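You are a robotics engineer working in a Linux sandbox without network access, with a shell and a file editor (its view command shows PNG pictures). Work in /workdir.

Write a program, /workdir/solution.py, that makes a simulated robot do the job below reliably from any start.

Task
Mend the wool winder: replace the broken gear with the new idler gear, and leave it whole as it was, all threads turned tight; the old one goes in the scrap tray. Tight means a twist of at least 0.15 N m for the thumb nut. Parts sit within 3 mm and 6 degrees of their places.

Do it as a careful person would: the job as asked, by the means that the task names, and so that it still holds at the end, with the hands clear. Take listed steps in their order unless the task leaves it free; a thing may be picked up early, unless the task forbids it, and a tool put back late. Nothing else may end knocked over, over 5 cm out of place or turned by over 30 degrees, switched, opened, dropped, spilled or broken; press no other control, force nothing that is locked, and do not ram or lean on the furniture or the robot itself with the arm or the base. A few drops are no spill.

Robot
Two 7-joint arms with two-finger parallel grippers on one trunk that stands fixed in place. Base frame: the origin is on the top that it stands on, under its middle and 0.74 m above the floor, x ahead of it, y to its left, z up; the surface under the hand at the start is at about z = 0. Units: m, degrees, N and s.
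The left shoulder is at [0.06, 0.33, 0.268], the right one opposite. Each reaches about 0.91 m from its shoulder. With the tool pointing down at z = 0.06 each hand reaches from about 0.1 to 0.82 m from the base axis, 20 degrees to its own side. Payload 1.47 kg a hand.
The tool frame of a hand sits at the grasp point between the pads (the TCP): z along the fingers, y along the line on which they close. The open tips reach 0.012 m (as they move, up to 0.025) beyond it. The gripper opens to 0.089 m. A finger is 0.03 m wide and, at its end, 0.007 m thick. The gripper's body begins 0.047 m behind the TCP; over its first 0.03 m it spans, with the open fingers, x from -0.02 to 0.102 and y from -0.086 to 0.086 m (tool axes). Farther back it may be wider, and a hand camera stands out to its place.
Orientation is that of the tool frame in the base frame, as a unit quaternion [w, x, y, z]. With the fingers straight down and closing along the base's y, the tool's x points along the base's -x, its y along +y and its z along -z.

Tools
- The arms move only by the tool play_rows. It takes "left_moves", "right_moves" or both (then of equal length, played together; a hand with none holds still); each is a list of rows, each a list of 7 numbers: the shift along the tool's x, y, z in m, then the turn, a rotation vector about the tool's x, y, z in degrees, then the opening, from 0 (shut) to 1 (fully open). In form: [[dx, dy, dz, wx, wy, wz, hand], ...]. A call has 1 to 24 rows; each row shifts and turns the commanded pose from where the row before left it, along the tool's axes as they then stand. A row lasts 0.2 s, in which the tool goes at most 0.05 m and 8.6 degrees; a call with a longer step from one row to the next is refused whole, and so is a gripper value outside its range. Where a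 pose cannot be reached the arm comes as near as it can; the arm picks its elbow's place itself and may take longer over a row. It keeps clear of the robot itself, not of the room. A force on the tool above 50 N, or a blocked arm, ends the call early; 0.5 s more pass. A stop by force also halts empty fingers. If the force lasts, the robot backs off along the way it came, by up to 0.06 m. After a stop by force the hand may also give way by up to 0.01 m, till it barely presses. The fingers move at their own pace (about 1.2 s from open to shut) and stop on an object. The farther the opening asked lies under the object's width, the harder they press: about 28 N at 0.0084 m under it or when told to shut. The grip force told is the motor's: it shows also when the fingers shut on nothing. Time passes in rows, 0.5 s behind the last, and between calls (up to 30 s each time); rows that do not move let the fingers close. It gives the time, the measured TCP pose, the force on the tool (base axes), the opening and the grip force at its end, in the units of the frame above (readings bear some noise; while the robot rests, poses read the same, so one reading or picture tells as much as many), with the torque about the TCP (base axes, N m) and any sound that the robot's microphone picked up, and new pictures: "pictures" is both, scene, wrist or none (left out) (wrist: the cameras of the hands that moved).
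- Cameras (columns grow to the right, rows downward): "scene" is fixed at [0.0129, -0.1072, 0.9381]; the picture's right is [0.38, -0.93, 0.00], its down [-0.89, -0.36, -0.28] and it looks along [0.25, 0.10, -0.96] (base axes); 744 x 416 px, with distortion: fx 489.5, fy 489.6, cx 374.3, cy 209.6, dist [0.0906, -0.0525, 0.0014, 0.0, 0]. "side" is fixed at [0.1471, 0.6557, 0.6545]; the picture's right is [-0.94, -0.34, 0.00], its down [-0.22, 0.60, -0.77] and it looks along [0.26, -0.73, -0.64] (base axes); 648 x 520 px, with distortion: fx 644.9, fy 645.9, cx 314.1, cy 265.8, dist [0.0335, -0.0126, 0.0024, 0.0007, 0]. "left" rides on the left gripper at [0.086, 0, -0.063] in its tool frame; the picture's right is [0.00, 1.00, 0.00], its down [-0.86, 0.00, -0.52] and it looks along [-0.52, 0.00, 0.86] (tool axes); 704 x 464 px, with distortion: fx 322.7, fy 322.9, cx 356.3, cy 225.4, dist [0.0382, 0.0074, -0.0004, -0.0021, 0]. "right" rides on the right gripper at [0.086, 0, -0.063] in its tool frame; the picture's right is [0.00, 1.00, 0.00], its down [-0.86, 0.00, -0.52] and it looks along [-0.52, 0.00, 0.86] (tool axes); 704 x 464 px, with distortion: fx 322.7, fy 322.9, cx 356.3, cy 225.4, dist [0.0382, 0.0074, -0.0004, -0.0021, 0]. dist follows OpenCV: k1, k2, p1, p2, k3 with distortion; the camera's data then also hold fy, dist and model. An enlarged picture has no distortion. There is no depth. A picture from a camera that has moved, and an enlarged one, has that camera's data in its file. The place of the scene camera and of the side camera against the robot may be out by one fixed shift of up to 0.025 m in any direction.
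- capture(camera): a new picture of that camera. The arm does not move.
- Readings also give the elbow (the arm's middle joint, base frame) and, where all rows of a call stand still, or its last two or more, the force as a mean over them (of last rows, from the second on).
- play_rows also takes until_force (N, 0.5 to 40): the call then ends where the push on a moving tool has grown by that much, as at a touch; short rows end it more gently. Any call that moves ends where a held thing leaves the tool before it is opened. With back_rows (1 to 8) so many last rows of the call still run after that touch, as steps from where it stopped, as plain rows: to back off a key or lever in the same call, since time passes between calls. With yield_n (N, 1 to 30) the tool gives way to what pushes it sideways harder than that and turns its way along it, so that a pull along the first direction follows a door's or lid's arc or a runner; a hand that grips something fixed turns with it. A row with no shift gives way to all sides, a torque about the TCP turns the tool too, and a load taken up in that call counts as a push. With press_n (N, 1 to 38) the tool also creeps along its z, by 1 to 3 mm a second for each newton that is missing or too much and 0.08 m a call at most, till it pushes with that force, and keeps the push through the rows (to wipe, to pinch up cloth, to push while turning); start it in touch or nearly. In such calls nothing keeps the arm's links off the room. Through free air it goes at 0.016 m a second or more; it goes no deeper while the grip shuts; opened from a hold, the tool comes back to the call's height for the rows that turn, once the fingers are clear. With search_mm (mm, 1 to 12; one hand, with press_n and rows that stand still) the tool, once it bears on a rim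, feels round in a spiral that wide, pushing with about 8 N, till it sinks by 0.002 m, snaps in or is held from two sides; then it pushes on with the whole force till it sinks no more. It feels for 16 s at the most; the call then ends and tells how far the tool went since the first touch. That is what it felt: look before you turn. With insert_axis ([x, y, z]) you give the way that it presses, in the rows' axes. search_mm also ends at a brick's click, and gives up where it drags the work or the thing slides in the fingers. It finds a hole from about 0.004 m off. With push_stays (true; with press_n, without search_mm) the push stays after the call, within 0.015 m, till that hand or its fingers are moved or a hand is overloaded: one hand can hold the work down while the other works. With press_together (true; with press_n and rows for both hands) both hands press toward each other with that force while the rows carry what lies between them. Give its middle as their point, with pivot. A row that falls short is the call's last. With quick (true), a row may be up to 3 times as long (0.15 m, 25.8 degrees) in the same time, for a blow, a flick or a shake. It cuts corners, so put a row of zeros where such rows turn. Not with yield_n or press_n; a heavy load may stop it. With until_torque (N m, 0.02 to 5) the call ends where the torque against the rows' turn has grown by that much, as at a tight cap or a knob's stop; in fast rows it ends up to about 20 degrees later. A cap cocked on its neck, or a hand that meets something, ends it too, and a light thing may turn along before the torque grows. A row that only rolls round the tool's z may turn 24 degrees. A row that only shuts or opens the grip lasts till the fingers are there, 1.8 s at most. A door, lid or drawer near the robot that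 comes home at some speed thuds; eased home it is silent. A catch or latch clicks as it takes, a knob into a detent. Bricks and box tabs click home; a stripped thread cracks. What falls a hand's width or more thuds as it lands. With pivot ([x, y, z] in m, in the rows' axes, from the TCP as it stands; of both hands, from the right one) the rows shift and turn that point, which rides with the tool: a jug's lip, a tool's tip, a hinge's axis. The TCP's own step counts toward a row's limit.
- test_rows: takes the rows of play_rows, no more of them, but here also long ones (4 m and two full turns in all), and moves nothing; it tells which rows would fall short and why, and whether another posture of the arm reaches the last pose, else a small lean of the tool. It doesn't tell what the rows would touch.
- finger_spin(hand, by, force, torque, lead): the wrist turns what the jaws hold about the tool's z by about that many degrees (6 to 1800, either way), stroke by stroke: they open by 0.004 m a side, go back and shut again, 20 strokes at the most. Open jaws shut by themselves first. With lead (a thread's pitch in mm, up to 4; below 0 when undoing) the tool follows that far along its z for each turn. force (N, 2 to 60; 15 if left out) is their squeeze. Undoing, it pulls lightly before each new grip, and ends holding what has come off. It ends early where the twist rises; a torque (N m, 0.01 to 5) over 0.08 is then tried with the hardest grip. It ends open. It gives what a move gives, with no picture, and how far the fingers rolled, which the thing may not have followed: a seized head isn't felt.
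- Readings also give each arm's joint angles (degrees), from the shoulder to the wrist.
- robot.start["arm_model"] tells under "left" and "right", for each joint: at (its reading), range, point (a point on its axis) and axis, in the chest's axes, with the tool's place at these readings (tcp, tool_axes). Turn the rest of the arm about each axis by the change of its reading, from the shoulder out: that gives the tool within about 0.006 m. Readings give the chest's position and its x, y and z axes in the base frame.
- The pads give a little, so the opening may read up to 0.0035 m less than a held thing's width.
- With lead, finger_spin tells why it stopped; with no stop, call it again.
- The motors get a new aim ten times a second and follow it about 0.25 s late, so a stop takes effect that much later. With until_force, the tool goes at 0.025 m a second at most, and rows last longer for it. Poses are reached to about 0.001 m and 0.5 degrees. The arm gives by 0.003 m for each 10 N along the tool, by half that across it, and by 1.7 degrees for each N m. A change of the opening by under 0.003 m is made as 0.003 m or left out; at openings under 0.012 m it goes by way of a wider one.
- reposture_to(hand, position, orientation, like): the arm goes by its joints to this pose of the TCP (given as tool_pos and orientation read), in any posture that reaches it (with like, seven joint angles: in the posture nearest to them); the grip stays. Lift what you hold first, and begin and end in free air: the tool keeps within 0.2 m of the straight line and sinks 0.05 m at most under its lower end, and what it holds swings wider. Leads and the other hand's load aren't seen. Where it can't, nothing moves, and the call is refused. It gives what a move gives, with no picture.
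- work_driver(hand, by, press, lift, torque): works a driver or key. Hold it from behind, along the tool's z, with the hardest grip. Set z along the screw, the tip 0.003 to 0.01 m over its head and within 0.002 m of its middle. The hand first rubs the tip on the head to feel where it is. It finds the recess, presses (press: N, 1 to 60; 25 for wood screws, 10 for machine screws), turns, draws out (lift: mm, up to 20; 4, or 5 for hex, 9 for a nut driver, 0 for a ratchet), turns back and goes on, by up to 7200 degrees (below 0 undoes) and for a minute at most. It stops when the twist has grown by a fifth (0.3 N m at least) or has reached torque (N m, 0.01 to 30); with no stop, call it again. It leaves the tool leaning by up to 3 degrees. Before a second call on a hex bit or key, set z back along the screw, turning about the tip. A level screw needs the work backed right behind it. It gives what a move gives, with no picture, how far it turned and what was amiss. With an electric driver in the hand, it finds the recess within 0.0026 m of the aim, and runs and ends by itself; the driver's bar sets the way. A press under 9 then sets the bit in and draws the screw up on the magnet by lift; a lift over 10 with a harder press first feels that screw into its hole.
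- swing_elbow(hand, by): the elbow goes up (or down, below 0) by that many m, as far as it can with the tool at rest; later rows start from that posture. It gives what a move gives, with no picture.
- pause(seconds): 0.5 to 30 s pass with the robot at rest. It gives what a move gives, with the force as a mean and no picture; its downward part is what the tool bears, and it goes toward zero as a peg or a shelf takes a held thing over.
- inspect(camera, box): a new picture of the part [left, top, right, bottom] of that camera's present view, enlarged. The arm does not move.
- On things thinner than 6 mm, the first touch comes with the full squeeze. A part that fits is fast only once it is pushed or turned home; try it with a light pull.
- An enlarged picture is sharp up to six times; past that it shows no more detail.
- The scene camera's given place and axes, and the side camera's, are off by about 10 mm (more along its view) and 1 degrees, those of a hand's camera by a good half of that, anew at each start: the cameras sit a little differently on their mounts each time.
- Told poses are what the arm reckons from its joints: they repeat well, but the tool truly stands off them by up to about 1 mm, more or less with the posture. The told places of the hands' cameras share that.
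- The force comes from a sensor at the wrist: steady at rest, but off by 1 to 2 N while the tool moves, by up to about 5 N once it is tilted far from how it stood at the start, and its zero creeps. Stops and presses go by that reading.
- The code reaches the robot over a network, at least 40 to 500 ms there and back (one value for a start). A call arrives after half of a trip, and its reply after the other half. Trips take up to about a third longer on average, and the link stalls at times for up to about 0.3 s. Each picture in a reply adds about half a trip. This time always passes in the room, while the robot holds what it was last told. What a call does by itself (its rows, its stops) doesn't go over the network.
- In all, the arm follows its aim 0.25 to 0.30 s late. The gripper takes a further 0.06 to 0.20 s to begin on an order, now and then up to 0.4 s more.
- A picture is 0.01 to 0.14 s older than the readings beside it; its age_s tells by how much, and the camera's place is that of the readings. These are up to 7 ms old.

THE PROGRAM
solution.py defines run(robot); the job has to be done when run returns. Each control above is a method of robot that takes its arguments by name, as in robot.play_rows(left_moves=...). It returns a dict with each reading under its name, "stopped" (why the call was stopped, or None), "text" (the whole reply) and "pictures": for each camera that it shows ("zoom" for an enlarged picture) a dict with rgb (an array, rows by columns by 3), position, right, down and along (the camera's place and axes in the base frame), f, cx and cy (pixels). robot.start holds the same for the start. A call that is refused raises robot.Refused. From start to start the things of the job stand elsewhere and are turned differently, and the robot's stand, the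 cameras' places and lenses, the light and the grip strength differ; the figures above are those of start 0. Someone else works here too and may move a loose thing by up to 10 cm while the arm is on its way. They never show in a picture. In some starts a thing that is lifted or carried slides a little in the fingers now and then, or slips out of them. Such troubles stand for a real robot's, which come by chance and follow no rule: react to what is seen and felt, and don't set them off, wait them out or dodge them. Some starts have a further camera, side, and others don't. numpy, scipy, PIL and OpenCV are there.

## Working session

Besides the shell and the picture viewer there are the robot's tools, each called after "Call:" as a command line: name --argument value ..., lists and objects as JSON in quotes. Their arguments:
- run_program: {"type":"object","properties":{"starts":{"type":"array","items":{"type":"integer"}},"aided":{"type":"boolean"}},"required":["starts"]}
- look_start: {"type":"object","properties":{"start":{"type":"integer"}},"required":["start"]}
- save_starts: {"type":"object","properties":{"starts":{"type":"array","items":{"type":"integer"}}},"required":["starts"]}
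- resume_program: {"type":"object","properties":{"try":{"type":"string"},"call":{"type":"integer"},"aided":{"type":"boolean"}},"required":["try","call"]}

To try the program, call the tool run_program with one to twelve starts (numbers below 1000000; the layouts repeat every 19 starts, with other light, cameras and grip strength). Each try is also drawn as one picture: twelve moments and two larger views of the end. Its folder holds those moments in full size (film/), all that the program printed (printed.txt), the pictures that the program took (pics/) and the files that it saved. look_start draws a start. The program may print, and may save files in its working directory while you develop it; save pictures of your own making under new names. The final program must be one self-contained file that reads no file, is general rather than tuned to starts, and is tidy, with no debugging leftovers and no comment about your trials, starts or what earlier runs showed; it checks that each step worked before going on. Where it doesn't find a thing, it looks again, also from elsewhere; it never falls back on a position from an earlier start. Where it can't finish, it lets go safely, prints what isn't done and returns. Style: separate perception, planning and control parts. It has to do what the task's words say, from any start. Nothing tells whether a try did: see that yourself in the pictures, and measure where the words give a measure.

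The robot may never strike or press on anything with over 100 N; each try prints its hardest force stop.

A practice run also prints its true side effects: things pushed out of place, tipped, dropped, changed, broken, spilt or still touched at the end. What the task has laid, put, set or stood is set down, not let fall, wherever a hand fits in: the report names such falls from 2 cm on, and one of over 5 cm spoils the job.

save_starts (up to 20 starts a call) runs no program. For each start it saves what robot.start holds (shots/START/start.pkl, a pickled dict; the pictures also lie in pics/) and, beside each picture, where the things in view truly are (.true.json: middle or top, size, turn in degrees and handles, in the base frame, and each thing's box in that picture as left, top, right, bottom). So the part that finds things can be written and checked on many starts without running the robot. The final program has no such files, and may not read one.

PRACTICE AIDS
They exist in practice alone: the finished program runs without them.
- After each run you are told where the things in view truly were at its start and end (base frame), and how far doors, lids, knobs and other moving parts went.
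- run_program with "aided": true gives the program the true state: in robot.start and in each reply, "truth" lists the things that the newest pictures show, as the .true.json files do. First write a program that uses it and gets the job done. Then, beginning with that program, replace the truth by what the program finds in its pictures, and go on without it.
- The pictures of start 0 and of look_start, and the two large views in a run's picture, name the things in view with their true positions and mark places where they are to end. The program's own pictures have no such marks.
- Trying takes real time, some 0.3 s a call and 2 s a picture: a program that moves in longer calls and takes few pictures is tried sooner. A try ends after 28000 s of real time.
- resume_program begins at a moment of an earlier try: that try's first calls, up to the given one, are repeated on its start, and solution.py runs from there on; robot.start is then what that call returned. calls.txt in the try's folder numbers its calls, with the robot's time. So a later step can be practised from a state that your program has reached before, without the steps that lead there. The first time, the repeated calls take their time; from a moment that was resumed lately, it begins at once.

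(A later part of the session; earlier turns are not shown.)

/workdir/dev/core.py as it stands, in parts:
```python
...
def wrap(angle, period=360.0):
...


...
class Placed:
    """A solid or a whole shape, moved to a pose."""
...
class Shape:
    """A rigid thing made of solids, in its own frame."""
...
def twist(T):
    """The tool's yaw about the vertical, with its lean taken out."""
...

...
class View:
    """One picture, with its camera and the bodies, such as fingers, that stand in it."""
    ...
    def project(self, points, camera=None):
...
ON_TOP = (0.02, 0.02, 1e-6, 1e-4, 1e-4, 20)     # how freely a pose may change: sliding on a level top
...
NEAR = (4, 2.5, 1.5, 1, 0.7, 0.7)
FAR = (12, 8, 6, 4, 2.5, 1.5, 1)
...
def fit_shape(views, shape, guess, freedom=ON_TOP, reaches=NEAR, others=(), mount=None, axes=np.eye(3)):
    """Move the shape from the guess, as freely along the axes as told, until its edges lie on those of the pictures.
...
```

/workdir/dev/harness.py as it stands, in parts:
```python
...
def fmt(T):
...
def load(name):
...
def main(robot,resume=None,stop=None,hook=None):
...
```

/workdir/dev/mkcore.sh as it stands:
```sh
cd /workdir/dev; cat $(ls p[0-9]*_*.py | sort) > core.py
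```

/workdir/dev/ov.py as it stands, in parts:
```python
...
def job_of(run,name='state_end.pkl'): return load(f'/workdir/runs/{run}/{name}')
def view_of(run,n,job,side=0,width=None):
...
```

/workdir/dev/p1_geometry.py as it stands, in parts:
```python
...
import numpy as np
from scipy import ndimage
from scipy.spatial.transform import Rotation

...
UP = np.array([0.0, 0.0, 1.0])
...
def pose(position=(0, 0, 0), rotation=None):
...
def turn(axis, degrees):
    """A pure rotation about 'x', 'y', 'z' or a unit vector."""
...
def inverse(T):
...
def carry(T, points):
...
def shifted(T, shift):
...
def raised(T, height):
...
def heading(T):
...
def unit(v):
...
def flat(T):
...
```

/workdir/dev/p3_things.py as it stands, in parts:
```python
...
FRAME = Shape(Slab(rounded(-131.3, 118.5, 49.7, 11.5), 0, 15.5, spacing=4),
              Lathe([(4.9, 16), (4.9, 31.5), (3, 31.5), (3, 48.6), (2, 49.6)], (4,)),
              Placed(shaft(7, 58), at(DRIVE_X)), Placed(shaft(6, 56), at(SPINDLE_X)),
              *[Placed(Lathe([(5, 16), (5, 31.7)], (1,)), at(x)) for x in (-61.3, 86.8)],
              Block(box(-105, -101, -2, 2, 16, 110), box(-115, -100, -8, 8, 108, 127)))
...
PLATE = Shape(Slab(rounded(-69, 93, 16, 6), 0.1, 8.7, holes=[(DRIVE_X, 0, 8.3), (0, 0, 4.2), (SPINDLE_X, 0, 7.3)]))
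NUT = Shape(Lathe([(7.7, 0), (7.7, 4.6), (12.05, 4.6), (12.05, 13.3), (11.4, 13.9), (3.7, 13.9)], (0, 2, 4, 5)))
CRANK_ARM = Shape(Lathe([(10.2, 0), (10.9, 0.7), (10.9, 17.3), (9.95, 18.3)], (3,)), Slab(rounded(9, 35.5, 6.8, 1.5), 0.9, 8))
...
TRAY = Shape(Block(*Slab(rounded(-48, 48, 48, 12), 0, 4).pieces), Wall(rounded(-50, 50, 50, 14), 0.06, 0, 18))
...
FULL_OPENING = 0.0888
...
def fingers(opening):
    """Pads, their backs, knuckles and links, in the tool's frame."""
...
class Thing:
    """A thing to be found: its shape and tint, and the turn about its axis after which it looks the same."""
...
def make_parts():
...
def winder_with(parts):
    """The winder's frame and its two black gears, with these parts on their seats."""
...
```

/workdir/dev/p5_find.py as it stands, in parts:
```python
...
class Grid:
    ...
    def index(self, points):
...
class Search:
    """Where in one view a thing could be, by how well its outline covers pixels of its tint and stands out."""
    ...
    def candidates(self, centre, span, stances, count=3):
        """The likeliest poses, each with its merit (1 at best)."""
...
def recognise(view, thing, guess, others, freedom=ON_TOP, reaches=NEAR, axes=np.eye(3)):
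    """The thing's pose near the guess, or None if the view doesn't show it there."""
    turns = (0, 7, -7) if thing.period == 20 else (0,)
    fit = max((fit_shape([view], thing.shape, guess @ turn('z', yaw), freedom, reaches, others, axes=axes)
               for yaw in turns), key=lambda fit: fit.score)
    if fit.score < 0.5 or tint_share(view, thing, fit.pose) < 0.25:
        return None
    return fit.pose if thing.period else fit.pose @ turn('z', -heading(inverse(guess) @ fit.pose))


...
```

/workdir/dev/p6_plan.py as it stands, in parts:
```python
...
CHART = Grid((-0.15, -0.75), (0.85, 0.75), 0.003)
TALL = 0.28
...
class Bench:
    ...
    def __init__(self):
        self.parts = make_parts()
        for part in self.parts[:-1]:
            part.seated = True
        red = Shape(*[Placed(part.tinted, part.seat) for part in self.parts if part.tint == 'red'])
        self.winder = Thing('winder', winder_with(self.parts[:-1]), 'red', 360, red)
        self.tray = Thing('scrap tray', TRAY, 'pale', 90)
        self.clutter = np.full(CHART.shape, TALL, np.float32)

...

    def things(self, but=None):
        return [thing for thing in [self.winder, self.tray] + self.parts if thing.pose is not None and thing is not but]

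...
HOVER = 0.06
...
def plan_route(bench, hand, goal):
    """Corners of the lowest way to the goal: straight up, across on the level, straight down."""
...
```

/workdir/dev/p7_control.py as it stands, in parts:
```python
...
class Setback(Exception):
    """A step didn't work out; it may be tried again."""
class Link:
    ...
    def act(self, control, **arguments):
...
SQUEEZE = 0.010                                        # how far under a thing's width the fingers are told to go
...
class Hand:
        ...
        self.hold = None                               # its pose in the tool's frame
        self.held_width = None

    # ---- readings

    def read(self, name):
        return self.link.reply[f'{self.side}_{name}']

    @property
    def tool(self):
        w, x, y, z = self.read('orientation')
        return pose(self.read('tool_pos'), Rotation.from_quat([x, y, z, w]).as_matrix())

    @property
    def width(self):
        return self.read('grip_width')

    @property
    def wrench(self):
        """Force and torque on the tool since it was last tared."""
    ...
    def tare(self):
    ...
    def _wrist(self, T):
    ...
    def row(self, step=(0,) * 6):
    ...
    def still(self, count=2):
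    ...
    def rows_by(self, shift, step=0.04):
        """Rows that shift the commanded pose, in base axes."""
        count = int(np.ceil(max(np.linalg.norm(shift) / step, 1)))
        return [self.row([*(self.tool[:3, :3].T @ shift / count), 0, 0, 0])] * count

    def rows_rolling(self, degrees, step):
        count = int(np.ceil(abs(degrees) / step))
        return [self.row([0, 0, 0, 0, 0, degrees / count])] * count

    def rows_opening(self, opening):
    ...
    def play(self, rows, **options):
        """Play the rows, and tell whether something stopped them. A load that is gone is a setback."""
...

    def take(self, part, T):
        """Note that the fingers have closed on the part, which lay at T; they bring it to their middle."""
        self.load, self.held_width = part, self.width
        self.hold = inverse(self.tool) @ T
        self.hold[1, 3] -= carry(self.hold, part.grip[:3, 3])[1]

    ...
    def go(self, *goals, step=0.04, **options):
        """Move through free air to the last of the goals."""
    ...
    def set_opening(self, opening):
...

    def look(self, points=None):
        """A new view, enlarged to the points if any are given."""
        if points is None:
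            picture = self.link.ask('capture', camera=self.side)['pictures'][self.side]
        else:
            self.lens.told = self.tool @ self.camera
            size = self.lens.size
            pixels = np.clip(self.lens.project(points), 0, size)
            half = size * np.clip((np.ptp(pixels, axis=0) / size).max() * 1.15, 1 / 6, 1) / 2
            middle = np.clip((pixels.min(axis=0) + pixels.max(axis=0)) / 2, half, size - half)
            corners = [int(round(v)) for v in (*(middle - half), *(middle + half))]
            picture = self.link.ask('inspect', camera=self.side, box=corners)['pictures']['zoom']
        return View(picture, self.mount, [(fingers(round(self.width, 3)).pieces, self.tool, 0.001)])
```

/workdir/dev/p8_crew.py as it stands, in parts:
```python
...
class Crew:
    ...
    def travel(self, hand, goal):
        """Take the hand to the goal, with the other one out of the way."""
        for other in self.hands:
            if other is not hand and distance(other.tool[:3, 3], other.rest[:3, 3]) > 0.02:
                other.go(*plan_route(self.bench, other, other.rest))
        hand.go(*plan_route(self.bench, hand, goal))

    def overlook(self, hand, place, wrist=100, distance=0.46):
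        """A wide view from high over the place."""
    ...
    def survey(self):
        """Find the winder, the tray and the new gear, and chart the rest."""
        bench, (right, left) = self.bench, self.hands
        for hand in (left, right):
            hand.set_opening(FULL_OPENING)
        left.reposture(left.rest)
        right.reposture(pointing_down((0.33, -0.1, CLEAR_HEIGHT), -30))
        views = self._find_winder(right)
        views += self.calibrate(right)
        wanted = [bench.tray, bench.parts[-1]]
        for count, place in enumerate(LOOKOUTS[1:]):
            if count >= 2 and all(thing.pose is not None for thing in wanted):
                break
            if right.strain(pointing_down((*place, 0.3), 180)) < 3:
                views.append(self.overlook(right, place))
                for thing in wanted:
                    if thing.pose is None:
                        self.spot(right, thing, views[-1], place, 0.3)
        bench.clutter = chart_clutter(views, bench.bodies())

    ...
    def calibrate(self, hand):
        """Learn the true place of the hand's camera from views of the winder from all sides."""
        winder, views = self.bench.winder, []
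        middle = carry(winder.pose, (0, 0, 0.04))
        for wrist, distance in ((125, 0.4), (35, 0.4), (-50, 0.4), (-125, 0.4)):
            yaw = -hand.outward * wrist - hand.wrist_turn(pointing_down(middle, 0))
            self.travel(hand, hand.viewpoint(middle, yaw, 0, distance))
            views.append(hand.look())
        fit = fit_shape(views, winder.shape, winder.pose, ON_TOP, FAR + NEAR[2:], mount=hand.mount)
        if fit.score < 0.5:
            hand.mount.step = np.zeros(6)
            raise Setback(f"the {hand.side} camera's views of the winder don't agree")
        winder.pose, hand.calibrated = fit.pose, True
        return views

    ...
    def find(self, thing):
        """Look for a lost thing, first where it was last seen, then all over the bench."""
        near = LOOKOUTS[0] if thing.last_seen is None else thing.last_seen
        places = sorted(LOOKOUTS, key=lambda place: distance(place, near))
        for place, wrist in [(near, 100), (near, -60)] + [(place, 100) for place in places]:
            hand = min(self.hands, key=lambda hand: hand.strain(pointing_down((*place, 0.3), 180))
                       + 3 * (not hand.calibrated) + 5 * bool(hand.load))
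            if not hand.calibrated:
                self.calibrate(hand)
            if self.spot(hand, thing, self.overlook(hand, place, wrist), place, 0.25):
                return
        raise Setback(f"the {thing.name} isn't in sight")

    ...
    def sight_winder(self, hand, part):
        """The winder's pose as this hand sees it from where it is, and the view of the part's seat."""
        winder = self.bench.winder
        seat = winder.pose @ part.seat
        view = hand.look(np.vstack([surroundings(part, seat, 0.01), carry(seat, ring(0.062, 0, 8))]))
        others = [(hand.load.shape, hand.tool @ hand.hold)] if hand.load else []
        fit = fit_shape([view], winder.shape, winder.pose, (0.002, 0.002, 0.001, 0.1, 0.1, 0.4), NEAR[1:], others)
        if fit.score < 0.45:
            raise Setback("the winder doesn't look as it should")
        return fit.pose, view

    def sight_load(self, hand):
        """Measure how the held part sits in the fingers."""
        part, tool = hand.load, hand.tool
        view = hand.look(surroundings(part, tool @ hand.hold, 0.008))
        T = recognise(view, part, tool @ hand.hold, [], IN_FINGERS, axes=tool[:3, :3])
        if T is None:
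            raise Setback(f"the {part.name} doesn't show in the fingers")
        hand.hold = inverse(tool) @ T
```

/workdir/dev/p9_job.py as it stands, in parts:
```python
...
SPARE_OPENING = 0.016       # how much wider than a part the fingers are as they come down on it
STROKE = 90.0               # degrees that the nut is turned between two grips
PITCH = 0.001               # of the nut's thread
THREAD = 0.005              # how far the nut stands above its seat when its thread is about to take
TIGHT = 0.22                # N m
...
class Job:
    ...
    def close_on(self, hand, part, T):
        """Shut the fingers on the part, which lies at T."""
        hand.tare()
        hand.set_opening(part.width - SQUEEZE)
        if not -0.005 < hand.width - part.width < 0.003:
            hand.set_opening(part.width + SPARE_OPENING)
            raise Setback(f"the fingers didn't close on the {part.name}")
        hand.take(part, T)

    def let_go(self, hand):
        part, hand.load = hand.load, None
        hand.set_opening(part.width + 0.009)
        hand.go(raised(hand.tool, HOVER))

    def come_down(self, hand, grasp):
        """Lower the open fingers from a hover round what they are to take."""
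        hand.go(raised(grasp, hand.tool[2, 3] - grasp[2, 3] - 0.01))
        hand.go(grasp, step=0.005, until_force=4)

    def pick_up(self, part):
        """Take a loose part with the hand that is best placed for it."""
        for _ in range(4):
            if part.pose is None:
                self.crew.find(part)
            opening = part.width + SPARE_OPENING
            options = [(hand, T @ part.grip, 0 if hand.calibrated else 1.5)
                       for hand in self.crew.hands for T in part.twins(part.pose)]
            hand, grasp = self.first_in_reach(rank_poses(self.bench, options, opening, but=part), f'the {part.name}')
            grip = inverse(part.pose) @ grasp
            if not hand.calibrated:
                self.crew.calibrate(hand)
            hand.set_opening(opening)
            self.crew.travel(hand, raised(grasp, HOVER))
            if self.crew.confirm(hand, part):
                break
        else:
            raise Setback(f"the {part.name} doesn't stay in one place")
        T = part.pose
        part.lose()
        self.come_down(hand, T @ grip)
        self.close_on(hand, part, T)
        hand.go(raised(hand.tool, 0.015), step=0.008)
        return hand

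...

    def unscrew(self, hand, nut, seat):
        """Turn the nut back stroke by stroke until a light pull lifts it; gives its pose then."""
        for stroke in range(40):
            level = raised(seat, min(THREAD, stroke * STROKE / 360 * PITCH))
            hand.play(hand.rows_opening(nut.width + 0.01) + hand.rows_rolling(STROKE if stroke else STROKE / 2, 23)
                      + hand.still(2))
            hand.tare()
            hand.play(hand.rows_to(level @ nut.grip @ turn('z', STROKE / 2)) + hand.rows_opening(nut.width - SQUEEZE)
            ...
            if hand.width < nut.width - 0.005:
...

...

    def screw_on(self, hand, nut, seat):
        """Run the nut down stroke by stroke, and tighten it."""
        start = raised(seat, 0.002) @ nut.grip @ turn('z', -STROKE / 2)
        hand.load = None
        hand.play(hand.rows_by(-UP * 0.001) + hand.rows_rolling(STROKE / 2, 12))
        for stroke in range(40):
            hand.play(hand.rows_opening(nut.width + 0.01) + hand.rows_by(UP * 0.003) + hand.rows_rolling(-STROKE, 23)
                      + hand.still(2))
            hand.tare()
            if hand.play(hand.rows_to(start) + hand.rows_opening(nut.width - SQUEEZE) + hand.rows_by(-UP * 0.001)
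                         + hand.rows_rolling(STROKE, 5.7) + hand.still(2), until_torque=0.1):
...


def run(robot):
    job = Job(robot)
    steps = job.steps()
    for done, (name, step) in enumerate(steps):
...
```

```bash
cd /workdir/dev; python3 - <<'E'
def sub(f,*pairs):
    s=open(f).read()
    for a,b in pairs:
        assert s.count(a)==1,(f,a,s.count(a)); s=s.replace(a,b)
    open(f,'w').write(s)
def between(f,a,b,new):
    s=open(f).read(); i=s.index(a); j=s.index(b,i) if b else len(s); open(f,'w').write(s[:i]+new+s[j:])
open('ed.py','w').write('''def sub(f,*pairs):
    s=open(f).read()
    for a,b in pairs:
        assert s.count(a)==1,(f,a,s.count(a)); s=s.replace(a,b)
    open(f,'w').write(s)
def between(f,a,b,new):
    s=open(f).read(); i=s.index(a); j=s.index(b,i) if b else len(s); open(f,'w').write(s[:i]+new+s[j:])
''')
sub('p3_things.py',("(7.7, 4.6), (12.05, 4.6), (12.05, 13.3), (11.4, 13.9), (3.7, 13.9)","(7.7, 4.7), (12.05, 4.7), (12.05, 12.8), (11.26, 13.9), (4.15, 13.9)"))
sub('p1_geometry.py',("from scipy import ndimage\n","from scipy import ndimage, optimize\n"))
sub('p5_find.py',("fit.score < 0.5 or","fit.score < 0.45 or"))
s=open('p5_find.py').read()
s+='''

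def rough_mount(views, winder, known):
    """A first guess at the winder's pose and at the sideways shift of the camera that took all the views."""
    seen = []
    for view in views:
        found = Search(view, winder, known).candidates(flat(winder.pose), 0.035, [turn('z', heading(winder.pose))], 1)
        seen += [(view, view.project(carry(T, winder.shape.middle))) for _, T in found]

    def misfits(state):
        middle = carry(winder.pose, winder.shape.middle) + [*state[:2], 0]
        errors = [view.project(middle, view.camera @ pose((*state[2:], 0))) - pixel for view, pixel in seen]
        return np.concatenate([np.ravel(errors), state / 0.01])

    state = optimize.least_squares(misfits, np.zeros(4), loss='soft_l1', x_scale=0.01).x
    return shifted(winder.pose, [*state[:2], 0]), np.array([*state[2:], 0, 0, 0, 0])
'''
open('p5_find.py','w').write(s)
between('p6_plan.py',"        self.parts = make_parts()","    def things(",'''        self.winder = Thing('winder', FRAME, 'any', 360)
        self.tray = Thing('scrap tray', TRAY, 'pale', 90)
        self.parts = make_parts()
        for part in self.parts[:-1]:
            self.note(part, seated=True)
        self.clutter = np.full(CHART.shape, TALL, np.float32)

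    def note(self, part, seated, T=None):
        """Record that the part is on its seat, or else lies at T; T is None for one in a hand."""
        part.seated, part.pose = seated, T
        fitted = [part for part in self.parts if part.seated]
        red = [Placed(part.tinted, part.seat) for part in fitted if part.tint == 'red']
        self.winder.shape = winder_with(fitted)
        self.winder.tint, self.winder.tinted = ('red', Shape(*red)) if red else ('any', self.winder.shape)

''')
sub('p7_control.py',('''    def look(self, points=None):
        """A new view, enlarged to the points if any are given."""''','''    def look(self, points=None, at_load=False):
        """A new view, enlarged to the points if any are given."""'''),
('''        return View(picture, self.mount, [(fingers(round(self.width, 3)).pieces, self.tool, 0.001)])
''','''        blockers = [(fingers(round(self.width, 3)).pieces, self.tool, 0.001)]
        if self.load and not at_load:
            blockers.append((self.load.shape.pieces, self.tool @ self.hold, 0.004))
        return View(picture, self.mount, blockers)
'''),
('''    @property
    def rest(self):''','''    def raise_elbow(self):
        """Bring the elbow back up, if it has drifted to a side."""
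        elbow, wrist = self.read('elbow') - self.shoulder, self._wrist(self.tool)
        if abs(np.cross(UP, unit(wrist * [1, 1, 0])) @ elbow) > 0.07:
            self.link.act('swing_elbow', hand=self.side, by=0.1)

    @property
    def rest(self):'''))
sub('p8_crew.py',('''        hand.go(*plan_route(self.bench, hand, goal))
''','''        hand.go(*plan_route(self.bench, hand, goal))
        hand.raise_elbow()
'''),
('''        fit = fit_shape(views, winder.shape, winder.pose, ON_TOP, FAR + NEAR[2:], mount=hand.mount)
''','''        guess, hand.mount.step = rough_mount(views, winder, self.bench.things(but=winder))
        fit = fit_shape(views, winder.shape, guess, ON_TOP, FAR[2:] + NEAR[3:], mount=hand.mount)
'''),
('''        others = [(hand.load.shape, hand.tool @ hand.hold)] if hand.load else []
''',''),("NEAR[1:], others)","NEAR[1:])"),
("hand.hold, 0.008))","hand.hold, 0.008), at_load=True)"),
('''        for hand in (left, right):
            hand.set_opening(FULL_OPENING)
''','''        left.opening = right.opening = FULL_OPENING
'''),
("+ 3 * (not hand.calibrated) + 5 * bool(hand.load))","+ 3 * (not hand.calibrated))"))
sub('p9_job.py',('''        hand.go(raised(grasp, hand.tool[2, 3] - grasp[2, 3] - 0.01))
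        hand.go(grasp, step=0.005, until_force=4)''','''        hand.go(raised(grasp, hand.tool[2, 3] - grasp[2, 3] - 0.01), grasp, step=0.005, until_force=4)'''),
("            hand.set_opening(opening)\n","            hand.opening = opening\n"),
("        hand.set_opening(part.width + SPARE_OPENING)\n        self.crew.travel","        hand.opening = part.width + SPARE_OPENING\n        self.crew.travel"),
('''        hand.set_opening(part.width + 0.009)
        hand.go(raised(hand.tool, HOVER))''','''        hand.play(hand.rows_opening(part.width + 0.009) + hand.still(1) + hand.rows_by(UP * 0.01) + hand.rows_by(UP * 0.05))'''))
between('p9_job.py',"    def unscrew(","    def take(",'''    def rows_stroke(self, hand, nut, degrees, sink, roll=23):
        """Rows that let go of the nut, roll back, sink by so much, take hold again and turn it."""
        return (hand.rows_opening(nut.width + 0.01) + hand.rows_rolling(-degrees, 23)
                + (hand.rows_by(-UP * sink) if sink else [])
                + hand.rows_opening(nut.width - SQUEEZE) + hand.rows_rolling(degrees, roll))

    def unscrew(self, hand, nut, seat):
        """Turn the nut back stroke by stroke until a light pull lifts it; gives its pose then."""
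        hand.play(hand.rows_by(UP * PULL) + hand.rows_rolling(-STROKE / 2, 23) + hand.still(1))
        hand.tare()
        for turned in np.arange(0, 10 * 360, 2 * STROKE):
            rise = 2 * STROKE / 360 * PITCH * (turned / 360 * PITCH < THREAD)
            hand.play(self.rows_stroke(hand, nut, -STROKE, PULL - rise) + self.rows_stroke(hand, nut, -STROKE, 0)
                      + hand.rows_by(UP * PULL) + hand.still(2))
            if hand.width < nut.width - 0.005:
                raise Setback("the fingers didn't close on the thumb nut")
            if hand.wrench[2] > -2.5:
                return hand.tool @ inverse(nut.grip)
        raise Setback("the thumb nut doesn't come off")

''')
between('p9_job.py',"    def screw_on(","\n\ndef run(",'''    def screw_on(self, hand, nut, seat):
        """Run the nut down stroke by stroke, briskly at first, and tighten it."""
        hand.load = None
        hand.play(hand.rows_by(-UP * PRESS) + hand.rows_rolling(STROKE / 2, 12))
        for _ in np.arange(STROKE, THREAD / PITCH * 360 - STROKE, 2 * STROKE):
            rows = []
            for _ in range(2):
                rows += self.rows_stroke(hand, nut, STROKE, 0.0015 - STROKE / 360 * PITCH * 0)
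            hand.play(rows)
''')
E
grep -n "PRESS\|PULL" p9_job.py | head
```

```text
146:        hand.play(hand.rows_by(UP * PULL) + hand.rows_rolling(-STROKE / 2, 23) + hand.still(1))
150:            hand.play(self.rows_stroke(hand, nut, -STROKE, PULL - rise) + self.rows_stroke(hand, nut, -STROKE, 0)
151:                      + hand.rows_by(UP * PULL) + hand.still(2))
225:        hand.play(hand.rows_by(-UP * PRESS) + hand.rows_rolling(STROKE / 2, 12))
```

```bash
cd /workdir/dev; python3 - <<'E'
from ed import *
between('p9_job.py',"    def rows_stroke(","    def take(",'''    def unscrew(self, hand, nut, seat):
        """Turn the nut back stroke by stroke until a light pull lifts it; gives its pose then."""
        def stroke(sink):
            return (hand.rows_opening(nut.width + 0.01) + hand.rows_rolling(STROKE) + hand.rows_by(-UP * sink)
                    + hand.rows_opening(nut.width - SQUEEZE) + hand.rows_rolling(-STROKE))

        hand.play(hand.rows_by(UP * PULL) + hand.rows_rolling(-STROKE / 2) + hand.still(1))
        hand.tare()
        for risen in np.arange(0, 2 * THREAD, 2 * LEAD):
            hand.play(stroke(PULL - 2 * LEAD * (risen < THREAD)) + stroke(0) + hand.rows_by(UP * PULL) + hand.still(2))
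            if hand.width < nut.width - 0.005:
                raise Setback("the fingers didn't close on the thumb nut")
            if hand.wrench[2] > -2.5:
                return hand.tool @ inverse(nut.grip)
        raise Setback("the thumb nut doesn't come off")

''')
between('p9_job.py',"    def screw_on(","\n\ndef run(",'''    def screw_on(self, hand, nut, seat):
        """Run the nut down stroke by stroke, briskly until its last turn, and tighten it."""
        def reach_back(degrees):
            return hand.rows_opening(nut.width + 0.01) + hand.rows_by(UP * PRESS) + hand.rows_rolling(-degrees)

        def drive(sink, pace=23):
            return (hand.rows_opening(nut.width - SQUEEZE) + hand.rows_by(-UP * (PRESS + sink))
                    + hand.rows_rolling(STROKE, pace))

        hand.load, first = None, twist(hand.tool) + STROKE / 2
        hand.play(hand.rows_by(-UP * PRESS) + hand.rows_rolling(STROKE / 2, 12))
        for _ in range(round((THREAD - 2 * LEAD) / (2 * LEAD))):
            hand.play(reach_back(STROKE) + drive(LEAD) + reach_back(STROKE) + drive(LEAD))
        for _ in range(16):
            hand.play(reach_back(wrap(first - twist(hand.tool))) + hand.still(2))
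            hand.tare()
            if hand.play(drive(0, pace=5.7), until_torque=0.08):
                break
        else:
            raise Setback("the thumb nut's thread doesn't take")
        for _ in range(8):
            hand.play(hand.still(3))
            if hand.wrench[5] > TIGHT:
                break
            hand.play(hand.rows_rolling(2))
''')
sub('p9_job.py',("PITCH = 0.001               # of the nut's thread\n","LEAD = 0.00025              # how far it moves along its thread in a stroke\nPULL, PRESS = 0.003, 0.0014   # how far the arm is sprung to try whether it is loose, and to start its thread\n"))
sub('p7_control.py',('''    def rows_rolling(self, degrees, step):
        count = int(np.ceil(abs(degrees) / step))''','''    def rows_rolling(self, degrees, step=23):
        count = max(1, int(np.ceil(abs(degrees) / step)))'''),
('''        count = int(np.ceil(max(np.linalg.norm(shift) / step, 1)))
        return [self.row([*(self.tool[:3, :3].T @ shift / count), 0, 0, 0])] * count''','''        count = int(np.ceil(np.linalg.norm(shift) / step))
        return [self.row([*(self.tool[:3, :3].T @ shift / count), 0, 0, 0]) for _ in range(count)]'''))
E
sh mkcore.sh; cat > t13.py <<'E'
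from ov import *
import time
run='019_start0'; job=job_of(run); b=job.bench; h=job.crew.hands[1]
for ns in ((183,185,187,189),(203,205,207,209)):
    h.mount.step=np.zeros(6); V=[view_of(run,n,job,1,0.0888) for n in ns]; t=time.time()
    g,h.mount.step=rough_mount(V,b.winder,b.things(but=b.winder)); print(fmt(g),h.mount.step*1000,time.time()-t)
    f=fit_shape(V,b.winder.shape,g,ON_TOP,FAR[2:]+NEAR[3:],mount=h.mount); print(fmt(f.pose),f.score,h.mount.step*[1e3,1e3,1e3,1,1,1],time.time()-t)
E
python3 t13.py; cat > ../solution.py <<'E'
import sys; sys.path.insert(0,'/workdir/dev')
import harness
def run(robot): harness.main(robot)
E
```

```text
(362.28 -0.08 0.00 | 0.0 -0.0 90.0) [-0.96  4.01  0.    0.    0.    0.  ] 0.31251001358032227
(365.08 -3.44 0.00 | -0.0 -0.0 90.0) 0.86571926 [-0.3   4.02 -7.79 -0.31 -0.16 -0.18] 0.5919492244720459
(362.28 -0.06 0.00 | 0.0 -0.0 90.0) [-0.98  4.02  0.    0.    0.    0.  ] 0.2594912052154541
(365.12 -3.40 0.00 | -0.0 -0.0 90.0) 0.87445354 [-0.19  4.06 -7.66 -0.32 -0.16 -0.23] 0.5339474678039551
```

Call:
run_program --starts '[1,2,4,8]' --aided true

```text
start 1: the program ran to its end; ended at 321 s after 133 calls; force stops 0; side effects: ww bridge is still touched; picture: runs/021_start1/film.png
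truly, at the start (base frame, m): drive gear middle [0.315, 0.095, 0.043], turned -90.0 degrees; spindle gear middle [0.315, 0.011, 0.042], turned -90.0 degrees; idler gear middle [0.226, 0.13, 0.006], turned 143.0 degrees; bridge plate middle [0.315, 0.059, 0.036], turned -90.0 degrees; thumb nut middle [0.315, 0.047, 0.048], turned -90.0 degrees; crank middle [0.315, 0.109, 0.077], turned -90.0 degrees; winding cone middle [0.315, 0.007, 0.104], turned -90.0 degrees; broken gear middle [0.315, 0.047, 0.024], turned -90.0 degrees; dish top [0.295, -0.158, 0.004], turned -56.0 degrees; wool winder leaflet middle [0.56, 0.048, 0.133], turned -85.0 degrees; scrap tray middle [0.295, -0.158, 0.009], turned -56.0 degrees; finial middle [0.305, 0.39, 0.015], turned -180.0 degrees
truly, at the end (base frame, m): drive gear middle [0.315, 0.095, 0.043], turned -90.0 degrees; spindle gear middle [0.315, 0.011, 0.042], turned -90.0 degrees; idler gear middle [0.315, 0.047, 0.024], turned -130.0 degrees; bridge plate middle [0.314, -0.012, 0.107], turned -90.0 degrees; thumb nut middle [0.15, 0.052, 0.007], turned 40.0 degrees; crank middle [0.21, 0.018, 0.019], turned -90.0 degrees; winding cone middle [0.142, -0.058, 0.048], turned -45.0 degrees; broken gear middle [0.296, -0.158, 0.01], turned 169.0 degrees; dish top [0.295, -0.158, 0.004], turned -56.0 degrees; wool winder leaflet middle [0.56, 0.048, 0.133], turned -85.0 degrees; scrap tray middle [0.295, -0.158, 0.009], turned -56.0 degrees; finial middle [0.305, 0.39, 0.015], turned -180.0 degrees; bust section middle [0.358, 0.5, 0.04], turned -100.0 degrees; padded arm middle [0.223, 0.534, 0.007], turned -86.0 degrees; padded arm middle [0.222, 0.454, 0.007], turned -93.0 degrees; dress form foot middle [0.285, 0.65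, 0.013], turned -90.0 degrees
#121 Setback: the bridge plate doesn't show in the fingers.
#124 Setback: the bridge plate doesn't show in the fingers.
#127 Setback: the bridge plate doesn't show in the fingers.
#130 Setback: the bridge plate doesn't show in the fingers.
#133 Setback: the bridge plate doesn't show in the fingers.
GAVE UP at fit the bridge plate

start 2: the program ran to its end; ended at 654 s after 235 calls; force stops 0; side effects: none; picture: runs/021_start2/film.png
truly, at the start (base frame, m): drive gear middle [0.365, -0.005, 0.043], turned -90.0 degrees; spindle gear middle [0.365, -0.089, 0.042], turned -90.0 degrees; idler gear middle [0.441, 0.041, 0.006], turned -99.0 degrees; bridge plate middle [0.365, -0.041, 0.036], turned -90.0 degrees; thumb nut middle [0.365, -0.053, 0.048], turned -90.0 degrees; crank middle [0.365, 0.008, 0.077], turned -90.0 degrees; winding cone middle [0.365, -0.093, 0.104], turned -90.0 degrees; broken gear middle [0.365, -0.053, 0.024], turned -90.0 degrees; dish top [0.37, -0.308, 0.004], turned -58.0 degrees; wool winder leaflet middle [0.617, -0.079, 0.133], turned -94.0 degrees; finial middle [0.355, 0.29, 0.015], turned 180.0 degrees; scrap tray middle [0.37, -0.308, 0.009], turned -58.0 degrees
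truly, at the end (base frame, m): drive gear middle [0.365, -0.005, 0.043], turned -91.0 degrees; spindle gear middle [0.365, -0.089, 0.042], turned -90.0 degrees; idler gear middle [0.365, -0.053, 0.024], turned 151.0 degrees; bridge plate middle [0.364, -0.041, 0.036], turned -90.0 degrees; thumb nut middle [0.365, -0.053, 0.047], turned -43.0 degrees; crank middle [0.365, 0.008, 0.077], turned -90.0 degrees; winding cone middle [0.365, -0.093, 0.104], turned -90.0 degrees; broken gear middle [0.371, -0.308, 0.01], turned 168.0 degrees; dish top [0.37, -0.308, 0.004], turned -58.0 degrees; dress form foot middle [0.335, 0.55, 0.013], turned -90.0 degrees; padded arm middle [0.273, 0.434, 0.007], turned -86.0 degrees; bust section middle [0.408, 0.4, 0.04], turned -100.0 degrees; padded arm middle [0.272, 0.354, 0.007], turned -93.0 degrees
#113 Setback: the new gear is stuck 12 mm above its seat.
DONE 235 calls

start 4: the program ran to its end; ended at 257 s after 90 calls; force stops 0; side effects: ww worn is still touched; picture: runs/021_start4/film.png
truly, at the start (base frame, m): drive gear middle [0.265, -0.055, 0.043], turned -90.0 degrees; spindle gear middle [0.265, -0.139, 0.042], turned -90.0 degrees; idler gear middle [0.07, 0.084, 0.006], turned 139.0 degrees; bridge plate middle [0.265, -0.091, 0.036], turned -90.0 degrees; thumb nut middle [0.265, -0.103, 0.048], turned -90.0 degrees; crank middle [0.265, -0.042, 0.077], turned -90.0 degrees; winding cone middle [0.265, -0.143, 0.104], turned -90.0 degrees; broken gear middle [0.265, -0.103, 0.024], turned -90.0 degrees; dish top [0.201, -0.347, 0.004], turned -56.0 degrees; wool winder leaflet middle [0.468, -0.05, 0.133], turned -102.0 degrees; scrap tray middle [0.201, -0.347, 0.009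], turned -56.0 degrees
truly, at the end (base frame, m): drive gear middle [0.265, -0.055, 0.043], turned -90.0 degrees; spindle gear middle [0.265, -0.139, 0.042], turned -90.0 degrees; idler gear middle [0.07, 0.084, 0.006], turned 139.0 degrees; bridge plate middle [0.332, 0.161, 0.005], turned -90.0 degrees; thumb nut middle [0.177, 0.053, 0.007], turned 9.0 degrees; crank middle [0.151, -0.064, 0.019], turned -91.0 degrees; winding cone middle [0.378, -0.395, 0.048], turned -90.0 degrees; broken gear middle [0.264, -0.104, 0.182], turned -90.0 degrees; dish top [0.201, -0.347, 0.004], turned -56.0 degrees; wool winder leaflet middle [0.468, -0.05, 0.133], turned -102.0 degrees; scrap tray middle [0.201, -0.347, 0.009], turned -56.0 degrees; finial middle [0.255, 0.24, 0.015], turned 180.0 degrees; dress form foot middle [0.235, 0.5, 0.013], turned -90.0 degrees; hip section middle [0.285, 0.64, 0.023], turned -78.0 degrees; dress form leaflet middle [0.524, 0.5, 0.133], turned -90.0 degrees; bust section middle [0.308, 0.35, 0.04], turned -100.0 degrees
#88 Setback: no hand can get at the scrap tray.
#89 Setback: no hand can get at the scrap tray.
#90 Setback: no hand can get at the scrap tray.
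#90 Setback: no hand can get at the scrap tray.
#90 Setback: no hand can get at the scrap tray.
GAVE UP at put the broken gear in the scrap tray

start 8: the program ran to its end; ended at 293 s after 105 calls; force stops 0; side effects: ww worn is still touched; picture: runs/021_start8/film.png
truly, at the start (base frame, m): drive gear middle [0.315, 0.095, 0.043], turned -90.0 degrees; idler gear middle [0.068, 0.189, 0.006], turned 30.0 degrees; bridge plate middle [0.315, 0.059, 0.036], turned -90.0 degrees; thumb nut middle [0.315, 0.047, 0.048], turned -90.0 degrees; crank middle [0.315, 0.108, 0.077], turned -90.0 degrees; winding cone middle [0.315, 0.007, 0.104], turned -90.0 degrees; broken gear middle [0.315, 0.047, 0.024], turned -90.0 degrees; dish top [0.238, -0.181, 0.004], turned -86.0 degrees; wool winder leaflet middle [0.487, 0.084, 0.133], turned -90.0 degrees; finial middle [0.305, 0.39, 0.015], turned 180.0 degrees; scrap tray middle [0.238, -0.181, 0.009], turned -86.0 degrees
truly, at the end (base frame, m): drive gear middle [0.315, 0.095, 0.043], turned -90.0 degrees; spindle gear middle [0.315, 0.011, 0.042], turned -90.0 degrees; idler gear middle [0.068, 0.189, 0.006], turned 30.0 degrees; bridge plate middle [0.23, 0.231, 0.005], turned -135.0 degrees; thumb nut middle [0.21, 0.018, 0.007], turned 2.0 degrees; crank middle [0.21, 0.104, 0.019], turned -87.0 degrees; winding cone middle [0.149, -0.07, 0.048], turned -88.0 degrees; broken gear middle [0.317, 0.047, 0.178], turned -89.0 degrees; dish top [0.238, -0.181, 0.004], turned -86.0 degrees; wool winder leaflet middle [0.487, 0.084, 0.133], turned -90.0 degrees; scrap tray middle [0.238, -0.181, 0.009], turned -86.0 degrees; bust section middle [0.358, 0.5, 0.04], turned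 -100.0 degrees; finial middle [0.305, 0.39, 0.015], turned 180.0 degrees; padded arm middle [0.224, 0.534, 0.007], turned -86.0 degrees; padded arm middle [0.222, 0.454, 0.007], turned -93.0 degrees; dress form foot middle [0.285, 0.65, 0.013], turned -90.0 degrees
#68 Setback: the thumb nut doesn't show in the fingers.
#72 Setback: the thumb nut doesn't show in the fingers.
#76 Setback: the thumb nut doesn't show in the fingers.
#80 Setback: the thumb nut doesn't show in the fingers.
#103 Setback: no hand can get at the scrap tray.
#104 Setback: no hand can get at the scrap tray.
#105 Setback: no hand can get at the scrap tray.
#105 Setback: no hand can get at the scrap tray.
#105 Setback: no hand can get at the scrap tray.
GAVE UP at put the broken gear in the scrap tray
```

```bash
cd /workdir; grep -H "=== step" runs/021_*/log.txt | awk '{print $1,$3,$(NF-4),$(NF-2),$NF}' | tr '\n' ';' | sed 's/runs\/021_//g; s/\/log.txt:===//g'
```

```text
start1 0 0 0 0;start1 1 25 67 4;start1 2 37 100 5;start1 3 50 135 5;start1 4 74 347 6;start1 5 87 388 6;start1 6 99 429 7;start1 7 113 471 7;start2 0 0 0 0;start2 1 25 78 4;start2 2 37 115 5;start2 3 48 153 5;start2 4 72 377 6;start2 5 83 417 6;start2 6 95 462 7;start2 7 121 547 7;start2 8 134 594 8;start2 9 187 943 8;start2 10 208 1016 8;start2 11 232 1092 9;start4 0 0 0 0;start4 1 25 74 4;start4 2 37 109 5;start4 3 48 141 5;start4 4 72 345 6;start4 5 83 384 6;start8 0 0 0 0;start8 1 24 73 4;start8 2 36 110 5;start8 3 47 145 5;start8 4 87 402 7;start8 5 98 439 7;
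```

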